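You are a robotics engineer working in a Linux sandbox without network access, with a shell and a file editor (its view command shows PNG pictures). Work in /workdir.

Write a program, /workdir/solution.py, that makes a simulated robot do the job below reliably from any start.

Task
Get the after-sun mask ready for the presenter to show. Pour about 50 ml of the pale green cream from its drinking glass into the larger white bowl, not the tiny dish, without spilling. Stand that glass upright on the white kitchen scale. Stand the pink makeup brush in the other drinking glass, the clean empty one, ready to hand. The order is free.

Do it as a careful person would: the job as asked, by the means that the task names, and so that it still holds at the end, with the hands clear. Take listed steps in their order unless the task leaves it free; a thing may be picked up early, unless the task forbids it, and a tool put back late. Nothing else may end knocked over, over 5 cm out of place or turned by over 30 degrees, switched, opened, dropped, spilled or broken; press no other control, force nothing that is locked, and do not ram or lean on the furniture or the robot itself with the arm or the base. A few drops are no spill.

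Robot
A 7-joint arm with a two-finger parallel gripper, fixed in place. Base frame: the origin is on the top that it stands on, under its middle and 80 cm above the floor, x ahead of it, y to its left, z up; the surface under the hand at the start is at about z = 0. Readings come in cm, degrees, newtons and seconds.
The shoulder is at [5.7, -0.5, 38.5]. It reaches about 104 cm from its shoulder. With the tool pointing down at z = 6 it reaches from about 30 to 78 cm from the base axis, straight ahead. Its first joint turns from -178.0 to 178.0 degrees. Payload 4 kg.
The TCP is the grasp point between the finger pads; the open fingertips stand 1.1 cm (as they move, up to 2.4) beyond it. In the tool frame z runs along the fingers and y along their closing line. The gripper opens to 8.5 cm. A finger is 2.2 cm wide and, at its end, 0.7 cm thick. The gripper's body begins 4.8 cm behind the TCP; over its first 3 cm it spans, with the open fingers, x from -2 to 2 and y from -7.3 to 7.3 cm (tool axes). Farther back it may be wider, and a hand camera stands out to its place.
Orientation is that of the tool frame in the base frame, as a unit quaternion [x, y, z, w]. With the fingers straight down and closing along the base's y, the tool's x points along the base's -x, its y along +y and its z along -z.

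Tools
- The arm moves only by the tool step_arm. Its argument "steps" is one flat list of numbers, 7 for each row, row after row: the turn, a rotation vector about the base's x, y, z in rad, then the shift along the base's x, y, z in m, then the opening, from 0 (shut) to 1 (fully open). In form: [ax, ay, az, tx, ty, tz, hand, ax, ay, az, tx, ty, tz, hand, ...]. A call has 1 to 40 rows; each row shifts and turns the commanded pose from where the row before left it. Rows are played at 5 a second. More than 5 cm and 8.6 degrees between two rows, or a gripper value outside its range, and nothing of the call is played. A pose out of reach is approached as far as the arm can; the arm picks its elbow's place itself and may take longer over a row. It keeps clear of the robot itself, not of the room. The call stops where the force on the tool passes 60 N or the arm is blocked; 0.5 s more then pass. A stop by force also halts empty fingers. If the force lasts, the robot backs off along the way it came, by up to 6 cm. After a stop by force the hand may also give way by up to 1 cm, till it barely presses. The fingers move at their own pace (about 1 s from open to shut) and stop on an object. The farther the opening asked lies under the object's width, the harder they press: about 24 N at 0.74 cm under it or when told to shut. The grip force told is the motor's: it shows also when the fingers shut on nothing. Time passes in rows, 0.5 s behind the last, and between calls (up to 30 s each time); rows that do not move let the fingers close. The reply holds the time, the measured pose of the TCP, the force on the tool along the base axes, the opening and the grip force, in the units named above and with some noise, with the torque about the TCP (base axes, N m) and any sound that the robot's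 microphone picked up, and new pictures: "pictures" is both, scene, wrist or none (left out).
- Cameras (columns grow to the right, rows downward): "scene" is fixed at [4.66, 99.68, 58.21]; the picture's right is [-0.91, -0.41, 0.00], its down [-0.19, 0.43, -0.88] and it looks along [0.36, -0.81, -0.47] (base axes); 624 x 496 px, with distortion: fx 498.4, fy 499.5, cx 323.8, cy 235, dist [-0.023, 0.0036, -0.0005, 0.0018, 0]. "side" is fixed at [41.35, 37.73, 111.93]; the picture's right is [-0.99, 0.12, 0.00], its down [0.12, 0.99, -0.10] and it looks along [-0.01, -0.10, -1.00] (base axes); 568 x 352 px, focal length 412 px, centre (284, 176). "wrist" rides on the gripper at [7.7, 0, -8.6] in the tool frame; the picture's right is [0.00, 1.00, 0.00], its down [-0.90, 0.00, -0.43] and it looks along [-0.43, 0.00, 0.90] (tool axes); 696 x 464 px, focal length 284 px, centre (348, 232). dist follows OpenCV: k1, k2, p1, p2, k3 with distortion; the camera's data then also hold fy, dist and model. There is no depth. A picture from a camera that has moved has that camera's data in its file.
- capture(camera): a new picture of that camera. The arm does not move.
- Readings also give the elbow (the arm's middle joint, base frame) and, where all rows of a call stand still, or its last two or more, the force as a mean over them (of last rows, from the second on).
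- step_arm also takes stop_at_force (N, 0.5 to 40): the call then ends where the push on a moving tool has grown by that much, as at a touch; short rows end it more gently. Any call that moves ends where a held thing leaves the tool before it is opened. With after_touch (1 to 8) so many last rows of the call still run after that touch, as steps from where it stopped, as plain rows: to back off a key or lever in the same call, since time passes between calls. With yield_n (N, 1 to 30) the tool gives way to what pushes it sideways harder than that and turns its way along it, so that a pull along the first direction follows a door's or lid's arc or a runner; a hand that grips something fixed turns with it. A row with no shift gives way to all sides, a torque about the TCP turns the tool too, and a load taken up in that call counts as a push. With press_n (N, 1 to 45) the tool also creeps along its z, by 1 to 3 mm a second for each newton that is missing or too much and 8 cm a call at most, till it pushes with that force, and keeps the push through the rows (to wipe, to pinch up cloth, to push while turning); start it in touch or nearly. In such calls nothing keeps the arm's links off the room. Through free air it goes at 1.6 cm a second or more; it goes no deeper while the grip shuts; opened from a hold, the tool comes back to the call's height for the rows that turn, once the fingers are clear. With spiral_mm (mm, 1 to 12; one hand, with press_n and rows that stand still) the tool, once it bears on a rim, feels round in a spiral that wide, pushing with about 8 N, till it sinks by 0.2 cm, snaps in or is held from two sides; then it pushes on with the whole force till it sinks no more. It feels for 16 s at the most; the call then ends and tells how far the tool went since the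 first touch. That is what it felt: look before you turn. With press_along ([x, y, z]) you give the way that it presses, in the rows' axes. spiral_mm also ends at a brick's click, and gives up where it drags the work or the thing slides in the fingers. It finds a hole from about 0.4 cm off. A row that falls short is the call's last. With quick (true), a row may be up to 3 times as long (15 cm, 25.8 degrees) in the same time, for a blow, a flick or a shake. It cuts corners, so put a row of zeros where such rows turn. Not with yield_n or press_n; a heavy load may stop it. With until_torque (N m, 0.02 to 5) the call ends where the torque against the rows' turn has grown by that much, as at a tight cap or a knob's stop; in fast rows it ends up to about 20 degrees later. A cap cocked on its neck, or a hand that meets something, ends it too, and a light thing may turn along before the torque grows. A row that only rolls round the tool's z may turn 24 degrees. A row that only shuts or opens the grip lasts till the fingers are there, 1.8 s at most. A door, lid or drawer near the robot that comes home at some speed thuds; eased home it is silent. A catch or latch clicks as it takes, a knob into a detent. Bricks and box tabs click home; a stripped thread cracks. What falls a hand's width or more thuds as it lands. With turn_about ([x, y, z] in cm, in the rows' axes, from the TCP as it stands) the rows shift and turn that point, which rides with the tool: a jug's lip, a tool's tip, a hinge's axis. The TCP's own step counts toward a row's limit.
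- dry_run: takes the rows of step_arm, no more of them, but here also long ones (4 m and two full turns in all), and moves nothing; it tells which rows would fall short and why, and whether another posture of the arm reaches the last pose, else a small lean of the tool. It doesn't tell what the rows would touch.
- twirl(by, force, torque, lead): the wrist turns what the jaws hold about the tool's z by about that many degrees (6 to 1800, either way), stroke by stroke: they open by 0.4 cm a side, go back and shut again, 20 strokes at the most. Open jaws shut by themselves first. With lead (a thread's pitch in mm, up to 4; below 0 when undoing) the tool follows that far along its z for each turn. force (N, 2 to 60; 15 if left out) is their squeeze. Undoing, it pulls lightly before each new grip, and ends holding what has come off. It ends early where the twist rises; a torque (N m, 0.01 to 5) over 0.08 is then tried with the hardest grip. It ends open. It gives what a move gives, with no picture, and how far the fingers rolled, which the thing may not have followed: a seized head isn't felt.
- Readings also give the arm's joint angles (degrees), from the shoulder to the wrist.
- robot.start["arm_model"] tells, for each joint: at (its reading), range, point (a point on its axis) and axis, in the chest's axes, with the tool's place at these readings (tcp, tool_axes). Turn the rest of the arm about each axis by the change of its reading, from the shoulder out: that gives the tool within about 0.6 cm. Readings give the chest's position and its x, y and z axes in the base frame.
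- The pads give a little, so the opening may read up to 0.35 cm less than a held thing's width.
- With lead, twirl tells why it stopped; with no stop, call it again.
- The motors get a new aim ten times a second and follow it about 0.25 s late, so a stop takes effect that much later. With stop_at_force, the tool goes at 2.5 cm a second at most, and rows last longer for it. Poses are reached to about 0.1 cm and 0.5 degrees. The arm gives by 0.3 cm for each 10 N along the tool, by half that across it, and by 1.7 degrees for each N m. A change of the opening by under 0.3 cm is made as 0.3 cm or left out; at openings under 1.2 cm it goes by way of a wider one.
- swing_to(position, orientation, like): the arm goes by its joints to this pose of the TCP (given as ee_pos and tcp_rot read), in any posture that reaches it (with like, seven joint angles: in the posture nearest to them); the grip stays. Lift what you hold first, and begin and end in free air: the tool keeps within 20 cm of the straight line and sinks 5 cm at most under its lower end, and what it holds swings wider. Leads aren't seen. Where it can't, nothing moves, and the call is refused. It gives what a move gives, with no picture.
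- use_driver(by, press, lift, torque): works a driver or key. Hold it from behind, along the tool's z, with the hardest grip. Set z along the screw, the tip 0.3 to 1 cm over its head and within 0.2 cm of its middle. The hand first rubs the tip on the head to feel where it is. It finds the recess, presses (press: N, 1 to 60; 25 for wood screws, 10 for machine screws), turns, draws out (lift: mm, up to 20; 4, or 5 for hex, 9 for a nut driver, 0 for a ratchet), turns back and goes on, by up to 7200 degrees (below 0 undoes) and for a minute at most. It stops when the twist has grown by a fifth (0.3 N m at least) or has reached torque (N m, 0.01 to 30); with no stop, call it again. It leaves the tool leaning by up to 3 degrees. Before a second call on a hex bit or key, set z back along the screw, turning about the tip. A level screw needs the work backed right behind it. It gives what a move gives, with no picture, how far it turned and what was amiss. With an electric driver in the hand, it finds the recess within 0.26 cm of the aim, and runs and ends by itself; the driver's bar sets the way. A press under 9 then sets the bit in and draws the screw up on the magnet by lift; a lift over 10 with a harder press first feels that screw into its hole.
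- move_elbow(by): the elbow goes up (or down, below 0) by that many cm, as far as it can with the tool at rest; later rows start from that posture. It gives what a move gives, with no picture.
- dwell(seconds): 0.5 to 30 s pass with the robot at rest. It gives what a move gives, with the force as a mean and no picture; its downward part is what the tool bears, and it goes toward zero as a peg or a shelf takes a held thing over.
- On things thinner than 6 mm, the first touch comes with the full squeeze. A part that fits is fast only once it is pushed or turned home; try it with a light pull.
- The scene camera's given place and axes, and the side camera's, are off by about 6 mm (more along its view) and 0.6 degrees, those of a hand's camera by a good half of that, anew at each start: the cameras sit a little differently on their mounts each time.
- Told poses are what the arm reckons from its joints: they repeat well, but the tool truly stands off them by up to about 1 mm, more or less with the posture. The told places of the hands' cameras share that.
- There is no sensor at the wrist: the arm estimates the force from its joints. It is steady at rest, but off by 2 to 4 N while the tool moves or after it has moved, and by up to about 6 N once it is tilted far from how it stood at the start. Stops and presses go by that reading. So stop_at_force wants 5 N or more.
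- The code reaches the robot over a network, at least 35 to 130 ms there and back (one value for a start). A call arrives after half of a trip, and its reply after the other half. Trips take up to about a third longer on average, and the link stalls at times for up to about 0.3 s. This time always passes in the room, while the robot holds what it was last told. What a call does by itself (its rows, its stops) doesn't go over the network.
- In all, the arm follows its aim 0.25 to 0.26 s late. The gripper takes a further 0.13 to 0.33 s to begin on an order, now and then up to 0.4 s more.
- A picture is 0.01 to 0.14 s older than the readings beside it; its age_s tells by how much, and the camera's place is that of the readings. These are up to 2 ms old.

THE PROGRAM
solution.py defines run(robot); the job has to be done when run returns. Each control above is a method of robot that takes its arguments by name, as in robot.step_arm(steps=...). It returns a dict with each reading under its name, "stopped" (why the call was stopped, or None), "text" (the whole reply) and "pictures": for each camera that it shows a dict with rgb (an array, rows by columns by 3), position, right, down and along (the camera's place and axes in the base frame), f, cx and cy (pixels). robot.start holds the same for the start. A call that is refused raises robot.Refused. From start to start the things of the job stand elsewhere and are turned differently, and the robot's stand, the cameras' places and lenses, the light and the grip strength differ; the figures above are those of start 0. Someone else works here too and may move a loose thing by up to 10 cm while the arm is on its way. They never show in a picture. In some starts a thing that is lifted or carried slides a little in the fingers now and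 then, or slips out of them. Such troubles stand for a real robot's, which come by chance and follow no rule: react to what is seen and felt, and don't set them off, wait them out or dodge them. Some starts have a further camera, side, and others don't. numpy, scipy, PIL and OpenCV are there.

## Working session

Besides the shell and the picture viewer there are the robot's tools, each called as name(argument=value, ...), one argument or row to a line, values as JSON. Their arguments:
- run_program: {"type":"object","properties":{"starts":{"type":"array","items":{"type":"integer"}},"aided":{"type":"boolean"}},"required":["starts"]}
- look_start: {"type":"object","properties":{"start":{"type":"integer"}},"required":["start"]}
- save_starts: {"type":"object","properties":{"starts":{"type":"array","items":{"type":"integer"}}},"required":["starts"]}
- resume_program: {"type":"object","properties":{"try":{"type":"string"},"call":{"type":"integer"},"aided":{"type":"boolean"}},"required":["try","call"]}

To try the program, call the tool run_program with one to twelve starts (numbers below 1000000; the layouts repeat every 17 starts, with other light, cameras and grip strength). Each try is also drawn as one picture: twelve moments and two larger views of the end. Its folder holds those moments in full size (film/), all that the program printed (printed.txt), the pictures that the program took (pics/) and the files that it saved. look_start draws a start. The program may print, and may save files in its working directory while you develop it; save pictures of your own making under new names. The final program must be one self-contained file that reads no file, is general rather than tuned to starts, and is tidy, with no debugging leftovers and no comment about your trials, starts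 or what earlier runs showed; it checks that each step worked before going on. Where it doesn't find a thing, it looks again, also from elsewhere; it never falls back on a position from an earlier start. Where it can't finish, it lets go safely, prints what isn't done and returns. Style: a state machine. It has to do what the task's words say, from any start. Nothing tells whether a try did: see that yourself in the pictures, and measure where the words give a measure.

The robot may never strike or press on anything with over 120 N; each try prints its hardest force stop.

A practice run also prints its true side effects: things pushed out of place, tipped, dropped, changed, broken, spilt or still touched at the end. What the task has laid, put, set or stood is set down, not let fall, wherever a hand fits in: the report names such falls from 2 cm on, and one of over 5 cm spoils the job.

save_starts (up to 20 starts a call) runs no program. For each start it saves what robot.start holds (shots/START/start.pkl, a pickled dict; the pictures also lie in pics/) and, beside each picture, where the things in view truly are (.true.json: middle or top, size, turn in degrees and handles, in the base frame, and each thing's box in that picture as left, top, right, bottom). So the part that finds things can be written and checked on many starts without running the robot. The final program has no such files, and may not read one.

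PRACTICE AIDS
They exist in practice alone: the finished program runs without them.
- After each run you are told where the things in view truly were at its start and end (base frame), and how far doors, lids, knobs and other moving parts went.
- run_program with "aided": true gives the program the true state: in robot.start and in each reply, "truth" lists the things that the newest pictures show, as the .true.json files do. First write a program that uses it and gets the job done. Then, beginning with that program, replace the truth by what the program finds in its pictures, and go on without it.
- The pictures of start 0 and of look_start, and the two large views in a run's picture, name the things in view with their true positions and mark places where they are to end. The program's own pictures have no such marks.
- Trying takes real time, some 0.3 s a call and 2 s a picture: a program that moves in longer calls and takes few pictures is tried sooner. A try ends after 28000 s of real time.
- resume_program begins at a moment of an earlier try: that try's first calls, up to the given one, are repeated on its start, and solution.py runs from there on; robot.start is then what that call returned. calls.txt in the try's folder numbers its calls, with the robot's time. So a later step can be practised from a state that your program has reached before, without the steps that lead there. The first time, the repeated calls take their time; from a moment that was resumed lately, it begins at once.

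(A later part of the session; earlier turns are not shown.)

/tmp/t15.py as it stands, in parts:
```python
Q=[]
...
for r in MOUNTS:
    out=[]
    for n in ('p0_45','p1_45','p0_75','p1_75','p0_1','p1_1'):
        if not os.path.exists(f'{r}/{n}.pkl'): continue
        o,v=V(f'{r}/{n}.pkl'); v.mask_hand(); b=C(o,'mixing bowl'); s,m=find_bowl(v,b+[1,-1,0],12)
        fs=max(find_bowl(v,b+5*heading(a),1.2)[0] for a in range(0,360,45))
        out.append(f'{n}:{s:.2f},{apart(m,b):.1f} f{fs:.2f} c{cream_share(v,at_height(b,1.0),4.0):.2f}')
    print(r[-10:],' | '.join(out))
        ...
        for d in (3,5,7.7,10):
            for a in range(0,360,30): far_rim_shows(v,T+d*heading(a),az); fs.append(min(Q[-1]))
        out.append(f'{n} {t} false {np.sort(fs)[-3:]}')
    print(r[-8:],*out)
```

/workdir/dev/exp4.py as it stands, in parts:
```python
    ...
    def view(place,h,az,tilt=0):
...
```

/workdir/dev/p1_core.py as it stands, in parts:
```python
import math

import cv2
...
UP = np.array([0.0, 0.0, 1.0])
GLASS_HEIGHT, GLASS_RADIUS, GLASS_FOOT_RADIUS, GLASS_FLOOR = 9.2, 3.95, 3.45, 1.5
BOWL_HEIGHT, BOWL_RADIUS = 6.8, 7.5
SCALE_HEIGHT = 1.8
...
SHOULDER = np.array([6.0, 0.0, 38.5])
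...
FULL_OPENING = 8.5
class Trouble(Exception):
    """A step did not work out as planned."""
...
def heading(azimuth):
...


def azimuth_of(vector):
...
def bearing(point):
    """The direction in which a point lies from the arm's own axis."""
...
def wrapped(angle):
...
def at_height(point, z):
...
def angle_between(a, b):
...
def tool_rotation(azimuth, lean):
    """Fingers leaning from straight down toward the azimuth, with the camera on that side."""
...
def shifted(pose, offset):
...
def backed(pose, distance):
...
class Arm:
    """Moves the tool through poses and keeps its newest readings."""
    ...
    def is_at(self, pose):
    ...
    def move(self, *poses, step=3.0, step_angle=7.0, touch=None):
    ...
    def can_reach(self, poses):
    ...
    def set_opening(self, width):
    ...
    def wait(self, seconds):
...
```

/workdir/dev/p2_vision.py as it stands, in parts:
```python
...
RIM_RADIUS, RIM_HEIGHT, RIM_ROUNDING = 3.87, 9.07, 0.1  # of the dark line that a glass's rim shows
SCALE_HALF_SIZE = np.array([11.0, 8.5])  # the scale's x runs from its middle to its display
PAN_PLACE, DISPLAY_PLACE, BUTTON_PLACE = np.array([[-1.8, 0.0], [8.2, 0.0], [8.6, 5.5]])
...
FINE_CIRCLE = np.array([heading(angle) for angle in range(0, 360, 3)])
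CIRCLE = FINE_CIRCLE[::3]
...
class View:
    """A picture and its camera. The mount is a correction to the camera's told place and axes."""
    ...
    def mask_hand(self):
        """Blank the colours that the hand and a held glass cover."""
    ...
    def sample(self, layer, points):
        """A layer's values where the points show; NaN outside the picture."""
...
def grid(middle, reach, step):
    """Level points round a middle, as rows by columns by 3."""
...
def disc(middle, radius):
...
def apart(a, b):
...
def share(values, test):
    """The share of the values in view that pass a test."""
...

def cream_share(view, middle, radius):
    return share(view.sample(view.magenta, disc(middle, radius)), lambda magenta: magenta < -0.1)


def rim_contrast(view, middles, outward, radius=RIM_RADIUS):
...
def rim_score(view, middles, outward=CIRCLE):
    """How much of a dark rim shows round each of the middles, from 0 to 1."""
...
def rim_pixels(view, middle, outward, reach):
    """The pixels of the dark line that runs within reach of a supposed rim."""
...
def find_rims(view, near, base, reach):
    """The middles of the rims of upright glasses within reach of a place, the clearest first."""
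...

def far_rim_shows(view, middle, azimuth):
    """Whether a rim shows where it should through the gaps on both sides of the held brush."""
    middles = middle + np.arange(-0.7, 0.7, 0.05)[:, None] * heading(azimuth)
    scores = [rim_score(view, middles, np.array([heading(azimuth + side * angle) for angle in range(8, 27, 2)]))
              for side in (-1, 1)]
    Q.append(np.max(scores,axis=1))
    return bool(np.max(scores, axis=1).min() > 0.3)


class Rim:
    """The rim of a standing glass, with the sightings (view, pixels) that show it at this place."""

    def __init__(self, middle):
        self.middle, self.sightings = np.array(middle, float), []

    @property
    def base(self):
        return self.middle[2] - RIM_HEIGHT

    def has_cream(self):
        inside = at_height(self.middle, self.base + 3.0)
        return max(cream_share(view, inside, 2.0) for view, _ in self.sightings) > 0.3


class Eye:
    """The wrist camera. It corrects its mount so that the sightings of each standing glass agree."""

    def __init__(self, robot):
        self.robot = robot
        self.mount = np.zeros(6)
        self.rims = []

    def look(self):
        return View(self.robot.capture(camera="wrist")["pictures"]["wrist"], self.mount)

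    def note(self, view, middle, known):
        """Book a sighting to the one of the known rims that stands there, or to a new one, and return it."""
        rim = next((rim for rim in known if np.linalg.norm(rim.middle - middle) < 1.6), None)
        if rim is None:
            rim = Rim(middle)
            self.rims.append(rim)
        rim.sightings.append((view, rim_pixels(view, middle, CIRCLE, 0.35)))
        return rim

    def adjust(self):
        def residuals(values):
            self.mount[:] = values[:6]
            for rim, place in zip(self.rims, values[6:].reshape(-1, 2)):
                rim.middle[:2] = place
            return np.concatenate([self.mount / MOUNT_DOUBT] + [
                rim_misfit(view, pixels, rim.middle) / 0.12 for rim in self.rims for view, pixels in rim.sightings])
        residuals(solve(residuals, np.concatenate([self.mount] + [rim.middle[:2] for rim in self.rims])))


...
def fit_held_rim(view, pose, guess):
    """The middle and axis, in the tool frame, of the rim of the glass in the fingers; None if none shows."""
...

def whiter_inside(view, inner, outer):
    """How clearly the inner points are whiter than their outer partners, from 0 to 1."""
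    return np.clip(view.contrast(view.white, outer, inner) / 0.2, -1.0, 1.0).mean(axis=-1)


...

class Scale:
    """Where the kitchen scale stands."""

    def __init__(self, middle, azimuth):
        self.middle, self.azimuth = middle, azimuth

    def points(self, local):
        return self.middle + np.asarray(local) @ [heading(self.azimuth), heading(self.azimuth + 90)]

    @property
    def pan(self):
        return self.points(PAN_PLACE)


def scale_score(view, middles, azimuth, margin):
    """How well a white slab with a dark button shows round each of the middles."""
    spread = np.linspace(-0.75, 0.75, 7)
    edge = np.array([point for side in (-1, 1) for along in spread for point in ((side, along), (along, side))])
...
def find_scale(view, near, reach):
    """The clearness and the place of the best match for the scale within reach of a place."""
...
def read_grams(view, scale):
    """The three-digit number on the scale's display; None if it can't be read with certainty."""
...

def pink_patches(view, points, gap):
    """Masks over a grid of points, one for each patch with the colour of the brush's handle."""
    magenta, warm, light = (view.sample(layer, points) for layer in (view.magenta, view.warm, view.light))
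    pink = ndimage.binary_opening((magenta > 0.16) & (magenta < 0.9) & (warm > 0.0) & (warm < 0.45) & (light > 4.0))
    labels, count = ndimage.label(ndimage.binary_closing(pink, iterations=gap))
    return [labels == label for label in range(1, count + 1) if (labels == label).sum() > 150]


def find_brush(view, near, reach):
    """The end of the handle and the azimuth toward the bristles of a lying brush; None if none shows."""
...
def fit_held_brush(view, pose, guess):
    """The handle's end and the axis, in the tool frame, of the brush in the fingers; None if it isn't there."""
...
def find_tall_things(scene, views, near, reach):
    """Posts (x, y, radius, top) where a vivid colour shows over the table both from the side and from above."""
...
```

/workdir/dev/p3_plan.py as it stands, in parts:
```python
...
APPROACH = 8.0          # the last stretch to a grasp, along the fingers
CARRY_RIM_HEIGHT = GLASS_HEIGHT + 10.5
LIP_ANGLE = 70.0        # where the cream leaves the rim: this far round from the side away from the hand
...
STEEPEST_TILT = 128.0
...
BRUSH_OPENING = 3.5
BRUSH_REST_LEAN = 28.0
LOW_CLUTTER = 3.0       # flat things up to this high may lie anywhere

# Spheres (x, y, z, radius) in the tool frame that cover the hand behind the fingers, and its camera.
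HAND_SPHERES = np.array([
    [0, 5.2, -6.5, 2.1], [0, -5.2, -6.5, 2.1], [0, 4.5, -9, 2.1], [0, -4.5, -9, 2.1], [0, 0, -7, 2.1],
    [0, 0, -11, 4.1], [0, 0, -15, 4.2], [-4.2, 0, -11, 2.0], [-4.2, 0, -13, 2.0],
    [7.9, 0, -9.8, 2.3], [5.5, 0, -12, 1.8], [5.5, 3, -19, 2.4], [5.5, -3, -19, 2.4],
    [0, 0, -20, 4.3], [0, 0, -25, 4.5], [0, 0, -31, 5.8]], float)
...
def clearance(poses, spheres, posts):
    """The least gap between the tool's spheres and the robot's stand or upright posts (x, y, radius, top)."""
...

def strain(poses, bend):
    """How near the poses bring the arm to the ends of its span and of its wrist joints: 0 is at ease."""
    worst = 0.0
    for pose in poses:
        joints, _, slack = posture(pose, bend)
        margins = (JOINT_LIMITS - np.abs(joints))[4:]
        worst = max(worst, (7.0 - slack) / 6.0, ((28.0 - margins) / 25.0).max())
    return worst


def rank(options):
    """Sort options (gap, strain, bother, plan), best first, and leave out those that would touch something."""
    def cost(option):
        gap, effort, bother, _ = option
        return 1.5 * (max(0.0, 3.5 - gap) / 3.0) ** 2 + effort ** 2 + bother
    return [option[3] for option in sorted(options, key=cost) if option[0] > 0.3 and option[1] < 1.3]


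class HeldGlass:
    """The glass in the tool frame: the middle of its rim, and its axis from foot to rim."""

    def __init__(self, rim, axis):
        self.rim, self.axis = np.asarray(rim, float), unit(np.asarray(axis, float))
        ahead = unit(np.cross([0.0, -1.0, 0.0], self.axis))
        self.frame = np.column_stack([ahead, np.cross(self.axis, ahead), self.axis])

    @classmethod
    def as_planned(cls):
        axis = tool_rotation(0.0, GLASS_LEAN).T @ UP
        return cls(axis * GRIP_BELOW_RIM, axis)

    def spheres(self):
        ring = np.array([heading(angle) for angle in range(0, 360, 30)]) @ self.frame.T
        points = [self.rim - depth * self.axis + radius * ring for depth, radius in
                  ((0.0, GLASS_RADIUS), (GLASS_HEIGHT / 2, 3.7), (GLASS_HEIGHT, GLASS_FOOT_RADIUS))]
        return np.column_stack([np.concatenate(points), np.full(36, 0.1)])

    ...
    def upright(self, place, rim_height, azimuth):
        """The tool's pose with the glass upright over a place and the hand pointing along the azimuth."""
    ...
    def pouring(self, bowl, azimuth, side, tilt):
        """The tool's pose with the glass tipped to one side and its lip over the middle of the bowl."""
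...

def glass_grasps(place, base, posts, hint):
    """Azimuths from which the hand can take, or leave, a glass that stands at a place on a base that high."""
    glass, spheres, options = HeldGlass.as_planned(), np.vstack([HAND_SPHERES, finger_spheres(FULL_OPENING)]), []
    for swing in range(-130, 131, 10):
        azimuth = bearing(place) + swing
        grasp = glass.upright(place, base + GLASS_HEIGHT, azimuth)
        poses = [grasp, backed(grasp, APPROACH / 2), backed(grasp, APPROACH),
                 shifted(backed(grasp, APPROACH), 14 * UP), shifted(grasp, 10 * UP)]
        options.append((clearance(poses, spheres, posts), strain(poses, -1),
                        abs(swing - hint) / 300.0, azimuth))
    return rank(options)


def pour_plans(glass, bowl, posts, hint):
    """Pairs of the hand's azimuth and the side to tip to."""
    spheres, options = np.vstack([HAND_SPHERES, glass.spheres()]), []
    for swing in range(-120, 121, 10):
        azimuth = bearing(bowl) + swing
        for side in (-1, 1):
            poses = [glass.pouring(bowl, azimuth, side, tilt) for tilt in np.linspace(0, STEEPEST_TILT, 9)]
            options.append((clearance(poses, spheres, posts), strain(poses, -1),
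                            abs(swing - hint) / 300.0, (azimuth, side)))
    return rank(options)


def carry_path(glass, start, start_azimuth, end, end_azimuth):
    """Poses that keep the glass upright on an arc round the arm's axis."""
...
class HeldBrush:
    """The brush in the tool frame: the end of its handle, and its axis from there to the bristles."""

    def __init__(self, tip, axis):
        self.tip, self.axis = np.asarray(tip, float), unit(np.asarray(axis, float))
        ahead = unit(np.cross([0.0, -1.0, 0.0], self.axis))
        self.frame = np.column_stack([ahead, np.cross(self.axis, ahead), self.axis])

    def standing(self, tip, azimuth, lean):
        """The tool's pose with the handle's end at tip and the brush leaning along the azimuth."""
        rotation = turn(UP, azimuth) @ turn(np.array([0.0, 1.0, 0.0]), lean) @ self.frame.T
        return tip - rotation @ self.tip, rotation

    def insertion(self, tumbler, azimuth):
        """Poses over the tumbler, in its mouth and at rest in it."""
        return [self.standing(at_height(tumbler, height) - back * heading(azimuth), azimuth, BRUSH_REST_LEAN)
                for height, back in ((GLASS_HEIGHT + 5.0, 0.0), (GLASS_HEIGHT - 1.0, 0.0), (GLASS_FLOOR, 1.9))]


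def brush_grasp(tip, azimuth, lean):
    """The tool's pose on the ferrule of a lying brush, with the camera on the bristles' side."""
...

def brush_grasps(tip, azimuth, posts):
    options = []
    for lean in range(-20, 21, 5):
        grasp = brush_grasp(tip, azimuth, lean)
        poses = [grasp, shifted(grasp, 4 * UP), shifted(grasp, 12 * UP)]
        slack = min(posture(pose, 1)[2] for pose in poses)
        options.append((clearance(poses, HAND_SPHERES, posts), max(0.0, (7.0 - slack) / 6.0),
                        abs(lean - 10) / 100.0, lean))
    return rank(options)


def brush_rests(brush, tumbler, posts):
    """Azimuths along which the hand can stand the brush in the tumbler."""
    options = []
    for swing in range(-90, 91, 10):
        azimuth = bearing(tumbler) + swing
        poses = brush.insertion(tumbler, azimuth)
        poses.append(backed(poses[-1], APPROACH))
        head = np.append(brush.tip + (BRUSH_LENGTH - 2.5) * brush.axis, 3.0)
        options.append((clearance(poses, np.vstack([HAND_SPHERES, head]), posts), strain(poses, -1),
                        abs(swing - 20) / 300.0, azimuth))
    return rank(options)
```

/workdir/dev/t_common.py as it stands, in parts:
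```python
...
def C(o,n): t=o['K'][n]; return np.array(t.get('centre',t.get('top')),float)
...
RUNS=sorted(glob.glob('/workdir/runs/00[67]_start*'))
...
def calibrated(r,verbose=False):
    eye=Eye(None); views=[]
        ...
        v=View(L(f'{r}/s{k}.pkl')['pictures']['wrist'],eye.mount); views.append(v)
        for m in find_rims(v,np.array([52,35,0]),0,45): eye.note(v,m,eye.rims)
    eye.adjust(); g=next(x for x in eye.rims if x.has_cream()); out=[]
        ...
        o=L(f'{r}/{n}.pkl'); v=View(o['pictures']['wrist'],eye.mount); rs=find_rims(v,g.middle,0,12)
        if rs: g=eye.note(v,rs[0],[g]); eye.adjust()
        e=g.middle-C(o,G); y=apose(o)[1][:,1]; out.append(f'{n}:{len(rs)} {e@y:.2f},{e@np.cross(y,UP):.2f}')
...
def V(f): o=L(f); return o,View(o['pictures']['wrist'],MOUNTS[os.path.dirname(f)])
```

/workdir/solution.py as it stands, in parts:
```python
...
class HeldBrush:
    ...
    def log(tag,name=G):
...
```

```bash
cd /workdir; python3 - <<'E'
s=open('dev/p2_vision.py').read()
a=s.index('def far_rim_shows'); b=s.index('class Rim:')
s=s[:a]+'''def far_rim_shows(view, middle, azimuth):
    """Whether a rim shows where it should, in the gaps between the fingers and the held brush."""
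    middles = middle + np.arange(-0.6, 0.6, 0.05)[:, None, None] * heading(azimuth)
    outward = np.array([heading(azimuth + angle) for angle in range(-40, 41, 2)])
    beside = np.array([middles + outward * (RIM_RADIUS + out) for out in (-0.42, 0.42)])
    free = ((view.sample(view.light, beside) > 4.5) & (view.sample(view.magenta, beside) < 0.16)).all(axis=0)
    hits = (free & (rim_contrast(view, middles, outward) > 0.2)).sum(axis=1)
    Q.append((hits / np.maximum(free.sum(axis=1), 6)).max())
    return bool((hits / np.maximum(free.sum(axis=1), 6)).max() > 0.6)


'''+s[b:]
a=s.index('def whiter_inside'); b=s.index('class Scale:')
s=s[:a]+'''def whiter_inside(view, inner, outer, least=1.0):
    """How clearly the inner points are whiter than their outer partners, from 0 to 1.

    The pairs in view count for the whole as long as they make up the least share.
    """
    whiter = view.sample(view.white, inner) - view.sample(view.white, outer)
    paler = view.sample(view.warm, outer) - view.sample(view.warm, inner)
    steps = np.clip(np.maximum(whiter, paler) / 0.2, -1.0, 1.0)
    return np.nansum(steps, axis=-1) / np.maximum(np.isfinite(steps).sum(axis=-1), least * steps.shape[-1])


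def find_bowl(view, near, reach, least=1.0):
    """The clearness and the middle of the best match for the white bowl within reach of a place."""
    middle = at_height(near, BOWL_HEIGHT)
    for span, step, margin, ring in ((reach, 0.6, 0.55, CIRCLE), (0.8, 0.1, 0.25, FINE_CIRCLE)):
        places = grid(middle, span, step).reshape(-1, 1, 3)
        scores = whiter_inside(view, *(places + ring * (BOWL_RADIUS + out) for out in (-margin, margin)), least)
        middle = places[scores.argmax(), 0]
    wall = view.sample(view.warm, middle + CIRCLE * (BOWL_RADIUS - 1.0))
    return scores.max() * share(wall, lambda warm: abs(warm) < 0.22), middle


'''+s[b:]
open('dev/p2_vision.py','w').write(s)
t=open('/tmp/t15.py').read().replace("b+[1,-1,0],12)","b+[1,-1,0],12,0.25)").replace("1.2)[0]","1.2,0.25)[0]").replace("min(Q[-1])","Q[-1]").replace("'p0_1','p1_1')",")").replace("{t} false","{t:.2f} false").replace(" c{cream_share(v,at_height(b,1.0),4.0):.2f}","")
open('/tmp/t15.py','w').write(t)
E
cat > /tmp/t16.py <<'E'
exec(open('/workdir/dev/t_common.py').read())
for r in RUNS:
    out=[]
    for k in range(3):
        o,v=V(f'{r}/s{k}.pkl'); t0=time.time()
        s,m=find_bowl(v,v.position,40); s2,sc=find_scale(v,v.position,40); rs=find_rims(v,v.position,0,40); br=find_brush(v,v.position,40)
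        out.append(f"b{s:.2f},{apart(m,C(o,'mixing bowl')):.1f} s{s2:.2f},{apart(sc.pan,C(o,'kitchen scale pan')):.1f} r{[round(min(apart(x,C(o,n)) for n in (G,'tumbler')),1) for x in rs]} {'-' if br is None else round(apart(br[0]+8.65*heading(br[1]),C(o,'makeup brush')),1)}")
    print(r[-8:],' | '.join(out),round(time.time()-t0,1))
E
python3 /tmp/t15.py > /tmp/a0 & python3 /tmp/t16.py > /tmp/a1; wait; cat /tmp/a0 /tmp/a1
```

```text
006_start1 p0_75:0.90,0.5 f0.34 | p1_75:0.90,0.2 f0.43
006_start2 p0_75:0.97,0.6 f0.34 | p1_75:0.93,0.4 f0.45
006_start3 p0_75:0.96,0.5 f0.47 | p1_75:0.97,0.5 f0.50
07_start17 p0_45:1.00,0.2 f0.31 | p1_45:1.00,0.3 f0.34 | p0_75:0.93,0.3 f0.29 | p1_75:0.97,0.2 f0.35
007_start4 p0_45:1.00,0.1 f0.21 | p1_45:1.00,0.1 f0.34 | p0_75:0.97,0.3 f0.34 | p1_75:0.51,6.4 f0.47
007_start5 p0_45:1.00,0.3 f0.23 | p1_45:1.00,0.3 f0.31 | p0_75:0.83,0.4 f0.35 | p1_75:0.83,0.4 f0.43
007_start6 p0_45:1.00,0.2 f0.29 | p1_45:1.00,0.2 f0.32 | p0_75:1.00,0.4 f0.42 | p1_75:1.00,0.5 f0.43
007_start7 p0_45:1.00,0.1 f0.33 | p1_45:1.00,0.1 f0.34 | p0_75:0.97,0.6 f0.50 | p1_75:0.95,0.6 f0.51
007_start8 p0_45:1.00,0.2 f0.23 | p1_45:1.00,0.2 f0.28 | p0_75:0.93,0.5 f0.36 | p1_75:0.93,0.4 f0.44
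009_start6 p0_45:1.00,0.2 f0.21 | p1_45:1.00,0.2 f0.25
010_start6 p0_45:1.00,0.2 f0.21 | p1_45:1.00,0.2 f0.34
_start17 b_over 0.92 false [0.23 0.33 0.33] b_mouth 0.89 false [0.2  0.36 0.38]
7_start4 b_over 0.62 false [0.17 0.38 0.5 ] b_mouth 0.78 false [0.33 0.33 0.33]
7_start5 b_over 1.00 false [0.43 0.5  1.  ] b_mouth 1.00 false [0.33 0.42 0.5 ]
7_start6 b_over 1.00 false [0.33 0.43 0.5 ] b_mouth 1.00 false [0.33 0.33 0.5 ]
7_start7 b_over 1.00 false [0.29 0.5  0.5 ] b_mouth 1.00 false [0.17 0.33 0.5 ]
7_start8 b_over 1.00 false [0.33 0.5  0.57] b_mouth 1.00 false [0.23 0.33 0.5 ]
6_start1 b0.67,0.1 s1.00,0.5 r[0.0] 0.2 | b0.96,0.2 s1.00,0.4 r[0.0, 0.2] 0.2 | b1.00,0.2 s0.90,0.3 r[0.2, 0.1] 0.2 2.7
6_start2 b0.85,0.3 s0.98,0.4 r[0.1, 0.2] 0.3 | b1.00,0.2 s0.85,0.1 r[0.2, 0.2] 0.1 | b1.00,0.3 s0.60,71.2 r[0.2, 0.2] 0.0 2.5
6_start3 b0.93,0.2 s1.00,0.3 r[0.4] 0.3 | b1.00,0.2 s0.75,0.4 r[0.3] 0.2 | b1.00,0.3 s0.64,58.9 r[0.2] 0.3 2.2
_start17 b0.81,0.4 s0.98,0.4 r[0.1] 0.3 | b0.99,0.2 s0.99,0.2 r[0.3] 0.1 | b1.00,0.2 s0.67,47.7 r[0.0, 0.2] 0.2 2.1
7_start4 b0.99,0.5 s0.99,0.6 r[0.3, 0.3] 0.1 | b1.00,0.2 s0.82,0.6 r[0.2, 0.2] 0.0 | b1.00,0.2 s0.59,59.1 r[0.3, 0.2] 0.1 1.4
7_start5 b0.84,0.2 s0.93,0.3 r[0.1, 0.1] 0.2 | b0.76,0.3 s0.86,0.9 r[0.1, 0.1] 0.3 | b1.00,0.4 s0.74,44.0 r[0.1, 0.1] 0.3 1.6
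7_start6 b0.86,0.4 s1.00,0.5 r[0.1] 0.3 | b1.00,0.1 s0.99,0.2 r[0.0, 0.3] 0.1 | b1.00,0.0 s0.93,0.5 r[0.2, 0.0] 0.1 2.4
7_start7 b1.00,0.1 s1.00,0.6 r[0.1, 0.2] 0.0 | b1.00,0.2 s1.00,0.5 r[0.1, 0.1] 0.2 | b1.00,0.2 s0.82,0.6 r[0.1, 0.1] 0.2 1.7
7_start8 b0.86,0.2 s0.99,0.4 r[0.1, 0.3] 0.2 | b1.00,0.1 s0.89,0.8 r[0.2, 0.3] 0.0 | b1.00,0.3 s0.60,48.9 r[0.2, 0.1] 0.1 2.8
```

```bash
cd /workdir; python3 - <<'E'
s=open('dev/p2_vision.py').read()
s=s.replace("    Q.append((hits / np.maximum(free.sum(axis=1), 6)).max())\n","").replace("6)).max() > 0.6)","6)).max() > 0.55)")
a=s.index('    def look(self):'); b=s.index('    def adjust(self):')
s=s[:a]+'''    def look(self):
        return View(self.robot.capture(camera="wrist")["pictures"]["wrist"], self.mount)

    def look_from_afar(self):
        return View(self.robot.capture(camera="scene")["pictures"]["scene"], np.zeros(6))

    def note(self, view, middle, known, tolerance):
        """Book a sighting to the one of the known rims that stands there, or to a new one, and return it."""
        rim = next((rim for rim in known if np.linalg.norm(rim.middle - middle) < tolerance), Rim(middle))
        if rim not in self.rims:
            self.rims.append(rim)
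        rim.sightings.append((view, rim_pixels(view, middle, CIRCLE, 0.35)))
        return rim

'''+s[b:]
s=s.replace('''    """The wrist camera. It corrects its mount so that the sightings of each standing glass agree."""''','''    """The cameras. The wrist camera's mount is corrected so that the sightings of each standing glass agree."""''')
s=s.replace('''        return self.points(PAN_PLACE)
''','''        return self.points(PAN_PLACE)

    def covers(self, point):
        local = [(point - self.middle) @ heading(self.azimuth + angle) for angle in (0, 90)]
        return bool((np.abs(local) < SCALE_HALF_SIZE).all())
''')
s=s.replace('''def pink_patches(view, points, gap):
    """Masks over a grid of points, one for each patch with the colour of the brush's handle."""
    magenta, warm, light = (view.sample(layer, points) for layer in (view.magenta, view.warm, view.light))
    pink = ndimage.binary_opening((magenta > 0.16) & (magenta < 0.9) & (warm > 0.0) & (warm < 0.45) & (light > 4.0))
''','''def is_pink(view, points):
    """Which of the points have the colour of the brush's handle."""
    magenta, warm, light = (view.sample(layer, points) for layer in (view.magenta, view.warm, view.light))
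    return (magenta > 0.16) & (magenta < 0.9) & (warm > 0.0) & (warm < 0.45) & (light > 4.0)


def pink_patches(view, points, gap):
    """Masks over a grid of points, one for each pink patch."""
    pink = ndimage.binary_opening(is_pink(view, points))
''')
open('dev/p2_vision.py','w').write(s)

s=open('dev/p3_plan.py').read()
s=s.replace("LOW_CLUTTER = 3.0       # flat things up to this high may lie anywhere\n","").replace(" * 1.0)",")").replace("GLASS_HEIGHT + 10.5","GLASS_HEIGHT + 11.5")
a=s.index('def strain('); 
s=s[:a]+'''class Room:
    """What stands about: posts for the things of the job, and less certain ones for other tall things."""

    def __init__(self, posts, clutter):
        self.posts, self.clutter = posts, clutter

    def crowding(self, poses, spheres):
        """A cost that grows as the tool comes close to things; infinite where it is sure to touch one."""
        sure, unsure = (clearance(poses, spheres, posts) for posts in (self.posts, self.clutter))
        if sure < 0.3:
            return math.inf
        return max(0.0, 3.5 - sure) ** 2 / 6.0 + np.clip(2.5 - unsure, 0.0, 4.0) / 6.0


'''+s[a:]
a=s.index('def rank('); b=s.index('class HeldGlass')
s=s[:a]+'''def choose(options):
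    """The best plan of the options (crowding, strain, bother, plan)."""
    cost, plan = min((crowding + (effort ** 2 if effort < 1.3 else math.inf) + bother, plan)
                     for crowding, effort, bother, plan in options)
    if cost == math.inf:
        raise Trouble("there is no room for the hand")
    return plan


def camera_pose(place, azimuth, tilt=0.0):
    """The tool's pose with the wrist camera at a place, looking down and by tilt toward the azimuth."""
    rotation = tool_rotation(azimuth, CAMERA_LEAN + tilt)
    return place - rotation @ CAMERA_PLACE, rotation


def pose_to_see(place):
    """A pose within easy reach from which a place on the table shows in the middle of the picture."""
    tilt = np.clip(apart(place, SHOULDER) - 52.0, -25.0, 30.0)
    back = 38.0 * math.tan(math.radians(tilt)) * heading(bearing(place))
    return camera_pose(at_height(place, 40.0) - back, bearing(place), tilt)


'''+s[b:]
s=s.replace("BRUSH_REST_LEAN = 28.0\n","BRUSH_REST_LEAN = 28.0\nCAMERA_PLACE, CAMERA_LEAN = np.array([7.7, 0.0, -8.6]), 25.5\n")
s=s.replace('''    """The glass in the tool frame: the middle of its rim, and its axis from foot to rim."""
''','''    """The glass in the tool frame: the middle of its rim, and its axis from foot to rim."""

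    WIDTHS = 6.9, 8.2
''')
s=s.replace('''from there to the bristles."""
''','''from there to the bristles."""

    WIDTHS = 0.7, 2.6
''')
s=s.replace('''    def spheres(self):''','''    def is_firm(self):
        """Whether it sits well enough in the fingers to be poured from."""
        ahead, _, above = self.rim @ self.frame
        return above > 1.2 and abs(ahead) < 2.0 and angle_between(self.axis, self.as_planned().axis) < 20.0

    def spheres(self):''')
s=s.replace("def glass_grasps(place, base, posts, hint):\n    \"\"\"Azimuths from which the hand can take, or leave, a glass that stands at a place on a base that high.\"\"\"\n","def plan_glass_grasp(place, base, room):\n    \"\"\"The azimuth from which to take, or leave, a glass that stands at a place on a base that high.\"\"\"\n    hint = 40 if base > 0 else 80\n")
s=s.replace("def pour_plans(glass, bowl, posts, hint):\n    \"\"\"Pairs of the hand's azimuth and the side to tip to.\"\"\"","def plan_pour(glass, bowl, room):\n    \"\"\"The hand's azimuth and the side to tip to.\"\"\"").replace("abs(swing - hint) / 300.0, (azimuth, side)","abs(swing - 70) / 300.0, (azimuth, side)")
s=s.replace("def brush_grasps(tip, azimuth, posts):\n","def plan_brush_grasp(tip, azimuth, room):\n    \"\"\"The lean with which to take a lying brush.\"\"\"\n")
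s=s.replace("def brush_rests(brush, tumbler, posts):\n    \"\"\"Azimuths along which the hand can stand","def plan_brush_rest(brush, tumbler, room):\n    \"\"\"The azimuth along which to stand")
import re
s=s.replace("clearance(poses, spheres, posts), strain","room.crowding(poses, spheres), strain").replace("clearance(poses, HAND_SPHERES, posts)","room.crowding(poses, HAND_SPHERES)").replace("clearance(poses, np.vstack([HAND_SPHERES, head]), posts)","room.crowding(poses, np.vstack([HAND_SPHERES, head]))").replace("return rank(options)","return choose(options)")
s=s.replace('''        """Poses over the tumbler, in its mouth and at rest in it."""''','''        """Poses over the tumbler, in its mouth and at rest on its floor."""''').replace("((GLASS_HEIGHT + 5.0, 0.0), (GLASS_HEIGHT - 1.0, 0.0), (GLASS_FLOOR, 1.9))","((GLASS_HEIGHT + 3.0, 0.0), (GLASS_HEIGHT - 1.5, 0.0),\n                                     (GLASS_FLOOR - 0.1, 1.9))")
open('dev/p3_plan.py','w').write(s)
s=open('dev/p1_core.py').read()
s=s.replace("import math\n",'''"""Pour 50 ml of cream into the bowl, stand its glass on the scale and stand the brush in the clean glass.

The glass is weighed before and after each pour, so the scale's display tells how much has been poured.
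"""
import collections
import enum
import math
''',1)
open('dev/p1_core.py','w').write(s)
E
cat > dev/p4_job.py <<'E'


# ---------------------------------------------------------------- measuring out

GRAMS_WANTED, GRAMS_SLACK = 50, 5   # a millilitre of the cream weighs about a gram
MOST_POURS = 5
# The weight that the glass keeps after a tilt, as (grams, tilts): for cream that runs, and for cream that is stiff.
RUNNY_POUR = [300, 305, 325, 342], [85.0, 82.0, 76.0, 72.0]
STIFF_POUR = [281, 287, 298, 304, 311, 325], [STEEPEST_TILT, 118.0, 108.0, 104.0, 100.0, 95.0]
LEAST_RUNNY_GRAMS = 307


class Dose:
    """Keeps account of the weighings, and tells how far to tip the glass next."""

    def __init__(self):
        self.weights = []
        self.pours = 0
        self.stiff = False
        self.correction = 0.0
        self.unweighed_tilt = None

    @property
    def poured(self):
        return self.weights[0] - self.weights[-1] if self.weights else 0

    @property
    def is_due(self):
        return (bool(self.weights) and self.poured < GRAMS_WANTED - GRAMS_SLACK and self.pours < MOST_POURS)

    def tilt_for(self, grams):
        return np.interp(grams, *(STIFF_POUR if self.stiff else RUNNY_POUR))

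    def next_tilt(self):
        self.unweighed_tilt = min(self.tilt_for(self.weights[0] - GRAMS_WANTED) + self.correction, STEEPEST_TILT)
        return self.unweighed_tilt

    def note(self, grams):
        """Book a weighing, and learn from it how well the last tilt worked."""
        self.weights.append(grams)
        if self.unweighed_tilt is None:
            return
        if not self.stiff and (grams < LEAST_RUNNY_GRAMS or grams > self.weights[-2] - 2):
            self.stiff, self.correction = True, 0.0
        else:
            self.correction += max(1.5, self.tilt_for(self.weights[0] - GRAMS_WANTED) - self.tilt_for(grams))
        self.pours, self.unweighed_tilt = self.pours + 1, None


# ---------------------------------------------------------------- the job

TRAVEL_HEIGHT = 29.0
TOUCH, BUMP = 9.0, 14.0     # newtons at which a move stops: for an intended touch, and for an unintended one
MOST_TROUBLES = 5           # in any one state
# Views over the table: the camera's distance and bearing from the arm's axis, and the hand's turn from that.
LOOKOUTS = [camera_pose(at_height(SHOULDER + distance * heading(direction), 48.0), direction + swing)
            for distance, direction, swing in ((66, 52, -70), (48, 40, 0), (52, 26, 70), (64, 20, 0),
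                                               (44, 70, -40), (66, 45, 20), (50, -10, 0), (50, -45, 0))]

State = enum.Enum("State", "SURVEY FIND_GLASS TAKE_GLASS FIND_BOWL POUR STAND_GLASS WEIGH "
                           "FIND_BRUSH TAKE_BRUSH FIND_TUMBLER STAND_BRUSH INSPECT GIVE_UP END")

# Each state is a method of Job that returns the next one. After trouble, the same state follows, or this one:
AFTER_TROUBLE = {State.TAKE_GLASS: State.FIND_GLASS, State.TAKE_BRUSH: State.FIND_BRUSH,
                 State.STAND_BRUSH: State.FIND_TUMBLER}


class Job:
    def __init__(self, robot):
        self.arm, self.eye, self.dose = Arm(robot), Eye(robot), Dose()
        self.glass = self.tumbler = self.bowl = self.scale = self.brush = None
        self.clutter = []
        self.scene_error = None     # where the fixed camera sees the scale, less where it is
        self.held = self.taken_at = None
        self.open_width = FULL_OPENING
        self.tumbler_stays = False
        self.glass_stands = self.brush_stands = False

    def run(self):
        state, troubles = State.SURVEY, collections.Counter()
        while state is not State.END:
            try:
                state = getattr(self, state.name.lower())()
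            except (Trouble, self.arm.robot.Refused) as trouble:
                print(f"{state.name}: {trouble}")
                troubles[state] += 1
                if state is State.GIVE_UP:
                    break
                self.recover()
                state = AFTER_TROUBLE.get(state, state) if troubles[state] < MOST_TROUBLES else State.GIVE_UP
        self.report()

    def report(self):
        print(f"The scale read {self.dose.weights} g, so {self.dose.poured} ml are poured.")
        for step, done in (("pouring about 50 ml", abs(self.dose.poured - GRAMS_WANTED) <= 2 * GRAMS_SLACK),
                           ("standing the glass on the scale", self.glass_stands),
                           ("standing the brush in the clean glass", self.brush_stands)):
            if not done:
                print(f"Not done: {step}.")

    # ------------------------------------------------------------ moves

    def go(self, *poses, **options):
        if not self.arm.move(*poses, **options):
            raise Trouble(self.arm.stopped or "the arm fell short")

    def travel(self, pose, bend=None):
        """Go to a pose by way of the free air above the table. Returns whether it was reached."""
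        start, end = (shifted(stop, max(0.0, TRAVEL_HEIGHT - stop[0][2]) * UP) for stop in (self.arm.pose, pose))
        bend = bend or min((1, -1), key=lambda bend: strain([pose], bend))
        if not self.arm.is_at(start):
            self.arm.move(start)
        ways = [lambda: self.arm.swing(end, bend), lambda: self.arm.can_reach([end]) and self.arm.move(end),
                lambda: self.arm.swing(end, -bend)]
        if self.held is not None:
            ways[:2] = ways[1::-1]
        return any(way() for way in ways) and (self.arm.is_at(pose) or self.arm.move(pose))

    def reach(self, pose, bend):
        if not self.travel(pose, bend):
            raise Trouble(self.arm.stopped or "the arm found no way")

    def open_to(self, width):
        self.open_width = width
        self.arm.set_opening(width)

    def let_go(self):
        """Open the fingers and draw them back."""
        self.held = None
        self.arm.set_opening(self.open_width)
        self.arm.move(backed(self.arm.pose, APPROACH), step=1.0)

    def holds(self, thing):
        return thing.WIDTHS[0] < self.arm.width < thing.WIDTHS[1]

    def recover(self):
        self.arm.wait(1.0)
        if self.held is None or not self.holds(self.held):
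            self.let_go()
        if self.glass is not None:
            self.glass = Rim(self.glass.middle)

    def room(self, without=None):
        posts = [(*rim.middle[:2], GLASS_RADIUS, rim.base + GLASS_HEIGHT)
                 for rim in (self.glass, self.tumbler) if rim is not without]
        if self.bowl is not None:
            posts.append((*self.bowl[:2], BOWL_RADIUS, BOWL_HEIGHT))
        return Room(posts, self.clutter)

    # ------------------------------------------------------------ looking

    def views(self, *poses):
        """New views, one after the other: from these poses, then from all over the table."""
        return (self.eye.look() for pose in (*poses, *LOOKOUTS) if self.travel(pose))

    def search(self, name, spot, *poses):
        """Look from one pose after another until spot(view) gives something."""
        for view in self.views(*poses):
            found = spot(view)
            if found is not None:
                return found
        raise Trouble(f"the {name} is not to be seen")

    def spot_rim(self, view, rim, reach=14.0):
        """One of the two glasses as it stands now: the same rim if it hasn't moved, None if it doesn't show."""
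        other = self.tumbler if rim is self.glass else self.glass
        middles = [middle for base in (0.0, SCALE_HEIGHT) for middle in find_rims(view, rim.middle, base, reach)
                   if self.scale.covers(middle) == (base > 0) and apart(middle, other.middle) > 6.0]
        if not middles:
            return None
        seen = self.eye.note(view, max(middles, key=lambda middle: rim_score(view, middle)), [rim], 1.1)
        self.eye.adjust()
        return seen

    def survey(self):
        views, bowls, scales = [], [], []
        for view in self.views():
            views.append(view)
            for middle in find_rims(view, view.position, 0.0, 40.0):
                self.eye.note(view, middle, self.eye.rims, 1.6)
            bowls.append(find_bowl(view, view.position, 40.0))
            scales.append(find_scale(view, view.position, 40.0))
            self.brush = self.brush or find_brush(view, view.position, 40.0)
            rims = sorted(self.eye.rims, key=lambda rim: -len(rim.sightings))
            found = [next((rim for rim in rims if rim.has_cream()), None),
                     next((rim for rim in rims if not rim.has_cream()), None),
                     clearest(bowls, 0.7), clearest(scales, 0.8)]
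            if len(views) >= 3 and all(thing is not None for thing in found):
                break
        else:
            raise Trouble("the two glasses, the bowl and the scale are not all to be seen")
        self.glass, self.tumbler, self.bowl, self.scale = found
        self.eye.adjust()
        scene = self.eye.look_from_afar()
        self.clutter = find_tall_things(scene, views, self.tumbler.middle, 40.0)
        seen = clearest([find_scale(scene, self.scale.middle, 9.0)], 0.75)
        self.scene_error = None if seen is None else seen.middle - self.scale.middle
        return State.TAKE_GLASS

    # ------------------------------------------------------------ the glass of cream

    def find_glass(self):
        self.glass = self.search("glass of cream", lambda view: self.spot_rim(view, self.glass, 30.0),
                                 pose_to_see(self.glass.middle))
        return State.TAKE_GLASS

    def take_glass(self):
        planned, glass = HeldGlass.as_planned(), self.glass
        azimuth = plan_glass_grasp(glass.middle, glass.base, self.room(without=glass))

        def grasp():
            return planned.upright(glass.middle, glass.base + GLASS_HEIGHT, azimuth)

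        self.open_to(FULL_OPENING)
        self.reach(shifted(backed(grasp(), APPROACH), 14.0 * UP), -1)
        for back in (APPROACH, 4.5, 0.0):
            if self.spot_rim(self.eye.look(), glass) is not glass:
                raise Trouble("the glass isn't where it was")
            self.go(backed(grasp(), back), step=0.5, touch=BUMP)
        seen = fit_held_rim(self.eye.look(), self.arm.pose, planned)
        if seen is None or np.linalg.norm(seen[0] - planned.rim) > 1.3:
            raise Trouble("the glass isn't between the fingers")
        self.arm.set_opening(0.0)
        if not self.holds(planned):
            raise Trouble("the fingers missed the glass")
        self.held, self.taken_at, self.glass_stands = planned, self.arm.pose, False
        self.go(planned.upright(glass.middle, CARRY_RIM_HEIGHT, azimuth), step=1.0)
        self.check_grip()
        return State.POUR if self.dose.is_due else State.STAND_GLASS

    def check_grip(self):
        """Look how the glass sits in the fingers now, and return the view past it."""
        view = self.eye.look()
        if not self.holds(self.held):
            raise Trouble("the glass has slipped out")
        seen = fit_held_rim(view, self.arm.pose, HeldGlass.as_planned())
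        if seen is not None and (np.linalg.norm(seen[0] - self.held.rim) > 0.5
                                 or angle_between(seen[1], self.held.axis) > 3.0):
            self.held = HeldGlass(*seen)
        view.mask_hand()
        return view

    def carry(self, place, azimuth):
        position, rotation = self.arm.pose
        self.go(*carry_path(self.held, position + rotation @ self.held.rim,
                            azimuth_of(rotation @ self.held.frame[:, 0]), place, azimuth), step=1.6, step_angle=4.0)

    def find_bowl(self):
        self.bowl = self.search("bowl", lambda view: clearest([find_bowl(view, view.position, 40.0)], 0.7))
        return State.TAKE_GLASS

    def check_bowl(self, view):
        if find_bowl(view, self.bowl, 0.6, least=0.25)[0] < 0.6:
            self.bowl = clearest([find_bowl(view, self.bowl, 12.0, least=0.25)], 0.75)
            raise Trouble("the bowl isn't where it was")

    def tip(self, plan, tilt, pace):
        now = angle_between(self.arm.pose[1] @ self.held.axis, UP)
        tilts = np.linspace(now, tilt, 2 + int(abs(tilt - now) / pace))[1:]
        self.go(*(self.held.pouring(*plan, tilt) for tilt in tilts), step=1.5, step_angle=pace + 1.0)

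    def drain(self, plan):
        """Hold the glass at the next tilt until the cream has stopped, and return the last view."""
        tilt = self.dose.next_tilt()
        for _ in range(2):
            held = self.held
            self.tip(plan, tilt, 1.0)
            self.arm.wait(7.0)
            view = self.check_grip()
            if self.held is held or angle_between(self.arm.pose[1] @ self.held.axis, UP) > tilt - 1.0:
                break
        return view

    def pour(self):
        if self.held is None:
            return State.FIND_GLASS
        if self.bowl is None or not self.held.is_firm():
            return State.STAND_GLASS
        azimuth, side = plan_pour(self.held, self.bowl, self.room(without=self.glass))
        plan = self.bowl, azimuth, side
        self.carry(self.bowl - (GLASS_RADIUS + 0.5) * heading(azimuth + side * LIP_ANGLE), azimuth)
        try:
            for tilt in (45.0, 62.0):
                self.tip(plan, tilt, 3.0)
                self.check_bowl(self.check_grip())
            if not self.dose.stiff:
                view = self.drain(plan)
                self.dose.stiff = cream_share(view, at_height(self.bowl, 1.0), 4.0) < 0.12
            if self.dose.stiff:
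                self.tip(plan, 85.0, 2.0)
                self.check_grip()
                self.drain(plan)
        finally:
            self.tip(plan, 0.0, 2.5)
        return State.STAND_GLASS

    def check_scale(self):
        """The hand and the glass hide the scale from the wrist camera, so the fixed camera keeps an eye on it."""
        if self.scene_error is None:
            return
        expected = self.scale.middle + self.scene_error
        seen = clearest([find_scale(self.eye.look_from_afar(), expected, 12.0)], 0.75)
        if seen is not None and apart(seen.middle, expected) > 2.5:
            self.scale = Scale(seen.middle - self.scene_error, seen.azimuth)
            raise Trouble("the scale isn't where it was")

    def set_down(self, place, base, azimuth):
        """Lower the glass until it stands, on the base or else on the table, and let it go."""
        if self.arm.move(self.held.upright(place, GLASS_HEIGHT - 1.2, azimuth), step=0.25, touch=TOUCH):
            raise Trouble("nothing took the glass over")
        position, rotation = self.arm.pose
        if not self.holds(self.held) or (position + rotation @ self.held.rim)[2] > base + GLASS_HEIGHT + 1.0:
            raise Trouble("the glass stopped above its place")
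        self.glass = Rim(at_height(place, base + RIM_HEIGHT))
        self.let_go()

    def stand_glass(self):
        if self.held is None:
            return State.FIND_GLASS
        pan = self.scale.pan
        azimuth = plan_glass_grasp(pan, SCALE_HEIGHT, self.room(without=self.glass))
        self.carry(pan, azimuth)
        self.check_grip()
        self.go(self.held.upright(pan, SCALE_HEIGHT + GLASS_HEIGHT + 2.5, azimuth), step=1.0)
        self.check_scale()
        self.check_grip()
        self.set_down(pan, SCALE_HEIGHT, azimuth)
        return State.WEIGH

    def spot_weight(self, view):
        """Bring the places of the scale and the glass up to date. Gives the grams, or 0 if it stands amiss."""
        scale = clearest([find_scale(view, self.scale.middle, 14.0)], 0.75)
        self.scale = scale or self.scale
        glass = scale and self.spot_rim(view, self.glass)
        if glass is None:
            return None
        self.glass, self.glass_stands = glass, apart(glass.middle, scale.pan) < 4.0
        return read_grams(view, scale) if self.glass_stands else 0

    def weigh(self):
        azimuth = plan_glass_grasp(self.glass.middle, self.glass.base, self.room(without=self.glass))
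        poses = [camera_pose(at_height(self.scale.points([out, aside]), height) - 3.0 * heading(azimuth), azimuth)
                 for out, aside, height in ((3, 0, 27), (11, 0, 28), (7, 8, 28), (7, -6, 34), (16, 5, 30))]
        grams = self.search("glass on the scale, with its weight,", self.spot_weight, *poses)
        if not self.glass_stands:
            raise Trouble("the glass stands off the middle of the scale")
        self.dose.note(grams)
        if self.dose.is_due:
            return State.FIND_BOWL if self.bowl is None else State.TAKE_GLASS
        return State.INSPECT if self.brush_stands else State.FIND_BRUSH

    # ------------------------------------------------------------ the brush

    def find_brush(self):
        poses = [pose_to_see(self.brush[0] + 8.0 * heading(self.brush[1]))] if self.brush else []
        self.brush = self.search("brush", lambda view: find_brush(view, view.position, 40.0), *poses)
        return State.TAKE_BRUSH

    def take_brush(self):
        lean = plan_brush_grasp(*self.brush, self.room())
        grasp = brush_grasp(*self.brush, lean)
        self.open_to(BRUSH_OPENING)
        self.reach(shifted(grasp, 22.0 * UP), 1)
        for height in (8.0, 3.5, 0.0):
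            seen = find_brush(self.eye.look(), grasp[0], 12.0)
            if (seen is None or apart(brush_grasp(*seen, lean)[0], grasp[0]) > 1.3
                    or abs(wrapped(seen[1] - self.brush[1])) > 12.0):
                raise Trouble("the brush isn't where it was")
            self.brush, grasp = seen, brush_grasp(*seen, lean)
            self.go(shifted(grasp, height * UP), step=0.5, touch=BUMP)
        self.arm.set_opening(0.0)
        position, rotation = self.arm.pose
        planned = HeldBrush((self.brush[0] - position) @ rotation, heading(self.brush[1]) @ rotation)
        seen = fit_held_brush(self.eye.look(), self.arm.pose, planned)
        if not self.holds(planned) or seen is None or np.linalg.norm(seen[0] - planned.tip) > 3.0:
            raise Trouble("the fingers missed the brush's ferrule")
        self.held, self.taken_at = HeldBrush(*seen), self.arm.pose
        self.go(shifted(grasp, 26.0 * UP), step=1.2)
        if not self.holds(self.held):
            raise Trouble("the brush has slipped out")
        return State.STAND_BRUSH

    def check_brush(self, azimuth):
        """Look how the brush sits in the fingers now, and whether the tumbler is under it."""
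        view = self.eye.look()
        if not self.holds(self.held):
            raise Trouble("the brush has slipped out")
        if not (self.tumbler_stays or far_rim_shows(view, self.tumbler.middle, azimuth)):
            raise Trouble("the clean glass doesn't show under the brush")
        seen = fit_held_brush(view, self.arm.pose, self.held)
        if seen is not None:
            self.held = HeldBrush(*seen)

    def find_tumbler(self):
        if self.held is None:
            return State.FIND_BRUSH
        azimuth, last = bearing(self.tumbler.middle), self.tumbler
        poses = [self.held.standing(at_height(last.middle, 23.0) - back * heading(azimuth)
                                    + aside * heading(azimuth + 90), azimuth, BRUSH_REST_LEAN)
                 for back, aside in ((10, 15), (10, -15), (24, 15), (24, -15))]
        self.tumbler = self.search("clean glass", lambda view: self.spot_rim(view, last, 20.0), *poses)
        self.tumbler_stays = self.tumbler is last
        return State.STAND_BRUSH

    def stand_brush(self):
        place = self.tumbler.middle
        azimuth = plan_brush_rest(self.held, place, self.room(without=self.tumbler))
        self.reach(shifted(self.held.insertion(place, azimuth)[0], 10.0 * UP), -1)
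        for stage in range(3):
            if stage:
                self.check_brush(azimuth)
            pose = self.held.insertion(place, azimuth)[stage]
            reached = self.arm.move(pose, step=0.5, touch=TOUCH)
            if not reached and (stage < 2 or np.linalg.norm(self.arm.pose[0] - pose[0]) > 1.5):
                raise Trouble("the brush met something on its way in")
        if not self.holds(self.held):
            raise Trouble("the brush has slipped out")
        self.let_go()
        return State.INSPECT

    # ------------------------------------------------------------ the end

    def spot_brush_in_tumbler(self, view):
        tumbler = self.spot_rim(view, self.tumbler)
        if tumbler is None:
            return None
        self.tumbler = tumbler
        return is_pink(view, disc(tumbler.middle, 3.4)).mean() > 0.04

    def inspect(self):
        self.brush_stands = self.search("clean glass", self.spot_brush_in_tumbler, pose_to_see(self.tumbler.middle))
        if not self.brush_stands:
            return State.FIND_BRUSH
        self.glass = self.search("glass of cream", lambda view: self.spot_rim(view, self.glass),
                                 pose_to_see(self.glass.middle))
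        self.glass_stands = self.glass.base > 0 and apart(self.glass.middle, self.scale.pan) < 4.5
        return State.END if self.glass_stands else State.WEIGH

    def give_up(self):
        """Put back what the hand still holds where it was taken from, and clear the hand."""
        if self.held is not None:
            above = at_height(self.taken_at[0], TRAVEL_HEIGHT), self.taken_at[1]
            self.go(shifted(self.arm.pose, max(0.0, TRAVEL_HEIGHT - self.arm.pose[0][2]) * UP), above, step=1.6)
            self.arm.move(self.taken_at, step=0.5, touch=TOUCH)
            self.let_go()
        self.travel(LOOKOUTS[1])
        return State.END


def run(robot):
    Job(robot).run()
E
python3 - <<'E'
s=open('/workdir/dev/p2_vision.py').read()
s=s.replace('''def cream_share(''','''def clearest(matches, least):
    """The thing of the best of some matches (clearness, thing); None unless it is at least that clear."""
    clearness, thing = max(matches, key=lambda match: match[0])
    return thing if clearness >= least else None


def cream_share(''',1)
open('/workdir/dev/p2_vision.py','w').write(s)
E
sed -i 's/eye.note(v,m,eye.rims)/eye.note(v,m,eye.rims,1.6)/; s/eye.note(v,rs\[0\],\[g\])/eye.note(v,rs[0],[g],1.1)/' dev/t_common.py
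grep -h -E "^(down|brest|in|bin) " runs/007_start[45]/log.txt | cut -c1-150
```

```text
in 34.7 w 8.51 0.0 [-1.2 -0.   0.7] [40.8, 16.4, 4.6] 0 F [-0.3, -2.4, 2.6] q [-17, 74, -4, 101, 124, -65, -8] 
down 51.6 w 7.72 36.9 [-1.2 -0.1  0.7] [60.4, 55.8, 6.4] 0 F [0.5, 1.7, -0.4] q [25, 76, -17, 83, 41, -38, -1] 
in 67.7 w 8.51 0.0 [-1.3 -0.1  0.7] [60.4, 55.8, 6.4] 0 F [-2.5, -2.2, 0.5] q [22, 77, -21, 83, 40, -35, 4] 
down 120.5 w 7.72 36.4 [-1.3 -0.1  0.8] [60.3, 55.9, 6.4] 0 F [-1.1, 0.4, -1.2] q [25, 76, -18, 83, 40, -38, 0] 
in 136.5 w 8.51 0.0 [-1.2 -0.   0.7] [60.3, 56.0, 6.4] 0 F [-0.9, -2.4, -0.4] q [22, 78, -23, 83, 39, -35, 6] 
down 188.9 w 7.72 36.5 [-1.2 -0.1  0.7] [60.2, 55.9, 6.4] 0 F [-0.6, 0.1, 0.4] q [28, 75, -12, 83, 40, -41, -5] 
bin 211.9 w 3.56 0.0 [-2.   0.   1.6] [44.4, 44.6, 1.6] 0 F [-0.8, 0.9, -0.2] q [54, 70, 0, 58, 8, 60, 37] 
brest 227.4 w 1.88 37.4 [-2.1 -0.   1.6] [66.2, 38.5, 9.3] 59 F [0.2, 1.9, 3.3] q [-3, 71, -44, 96, -7, -20, 60] 
in 35.7 w 8.51 0.1 [-1.2 -0.   0.7] [39.5, 23.2, 4.6] 0 F [3.0, -2.1, -1.2] q [-6, 74, -4, 97, 124, -67, -11] 
down 52.7 w 7.71 40.8 [-1.3  0.   0.7] [56.9, 59.3, 6.4] 0 F [2.4, -1.2, -2.7] q [25, 80, -14, 65, 90, -43, -38] 
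in 69.0 w 8.51 0.1 [-1.1 -0.   0.6] [56.9, 59.3, 6.4] 0 F [3.1, -2.6, -1.1] q [31, 79, -2, 66, 80, -50, -39] 
down 119.2 w 7.71 40.3 [-1.1  0.   0.7] [56.8, 59.4, 6.4] 0 F [2.6, -1.4, -2.7] q [30, 79, -3, 66, 81, -50, -38] 
in 136.0 w 8.51 0.0 [-1.2  0.   0.6] [56.8, 59.4, 6.4] 0 F [3.0, -2.2, -2.0] q [33, 79, 3, 66, 77, -53, -39] 
down 185.6 w 7.71 40.7 [-1.2  0.1  0.7] [56.9, 59.3, 6.4] 0 F [3.2, -2.2, 0.1] q [32, 79, 2, 66, 78, -53, -39] 
bin 212.4 w 3.5 0.1 [-2.1 -0.1  1.8] [48.9, 42.9, 1.6] 0 F [0.0, -0.6, 0.0] q [51, 69, 0, 60, 11, 56, 58] 
brest 228.0 w 1.86 41.6 [-2.1  0.   1.8] [68.1, 38.3, 9.4] 62 F [1.6, 0.5, 2.2] q [-4, 72, -46, 92, -14, -17, 69] 
```

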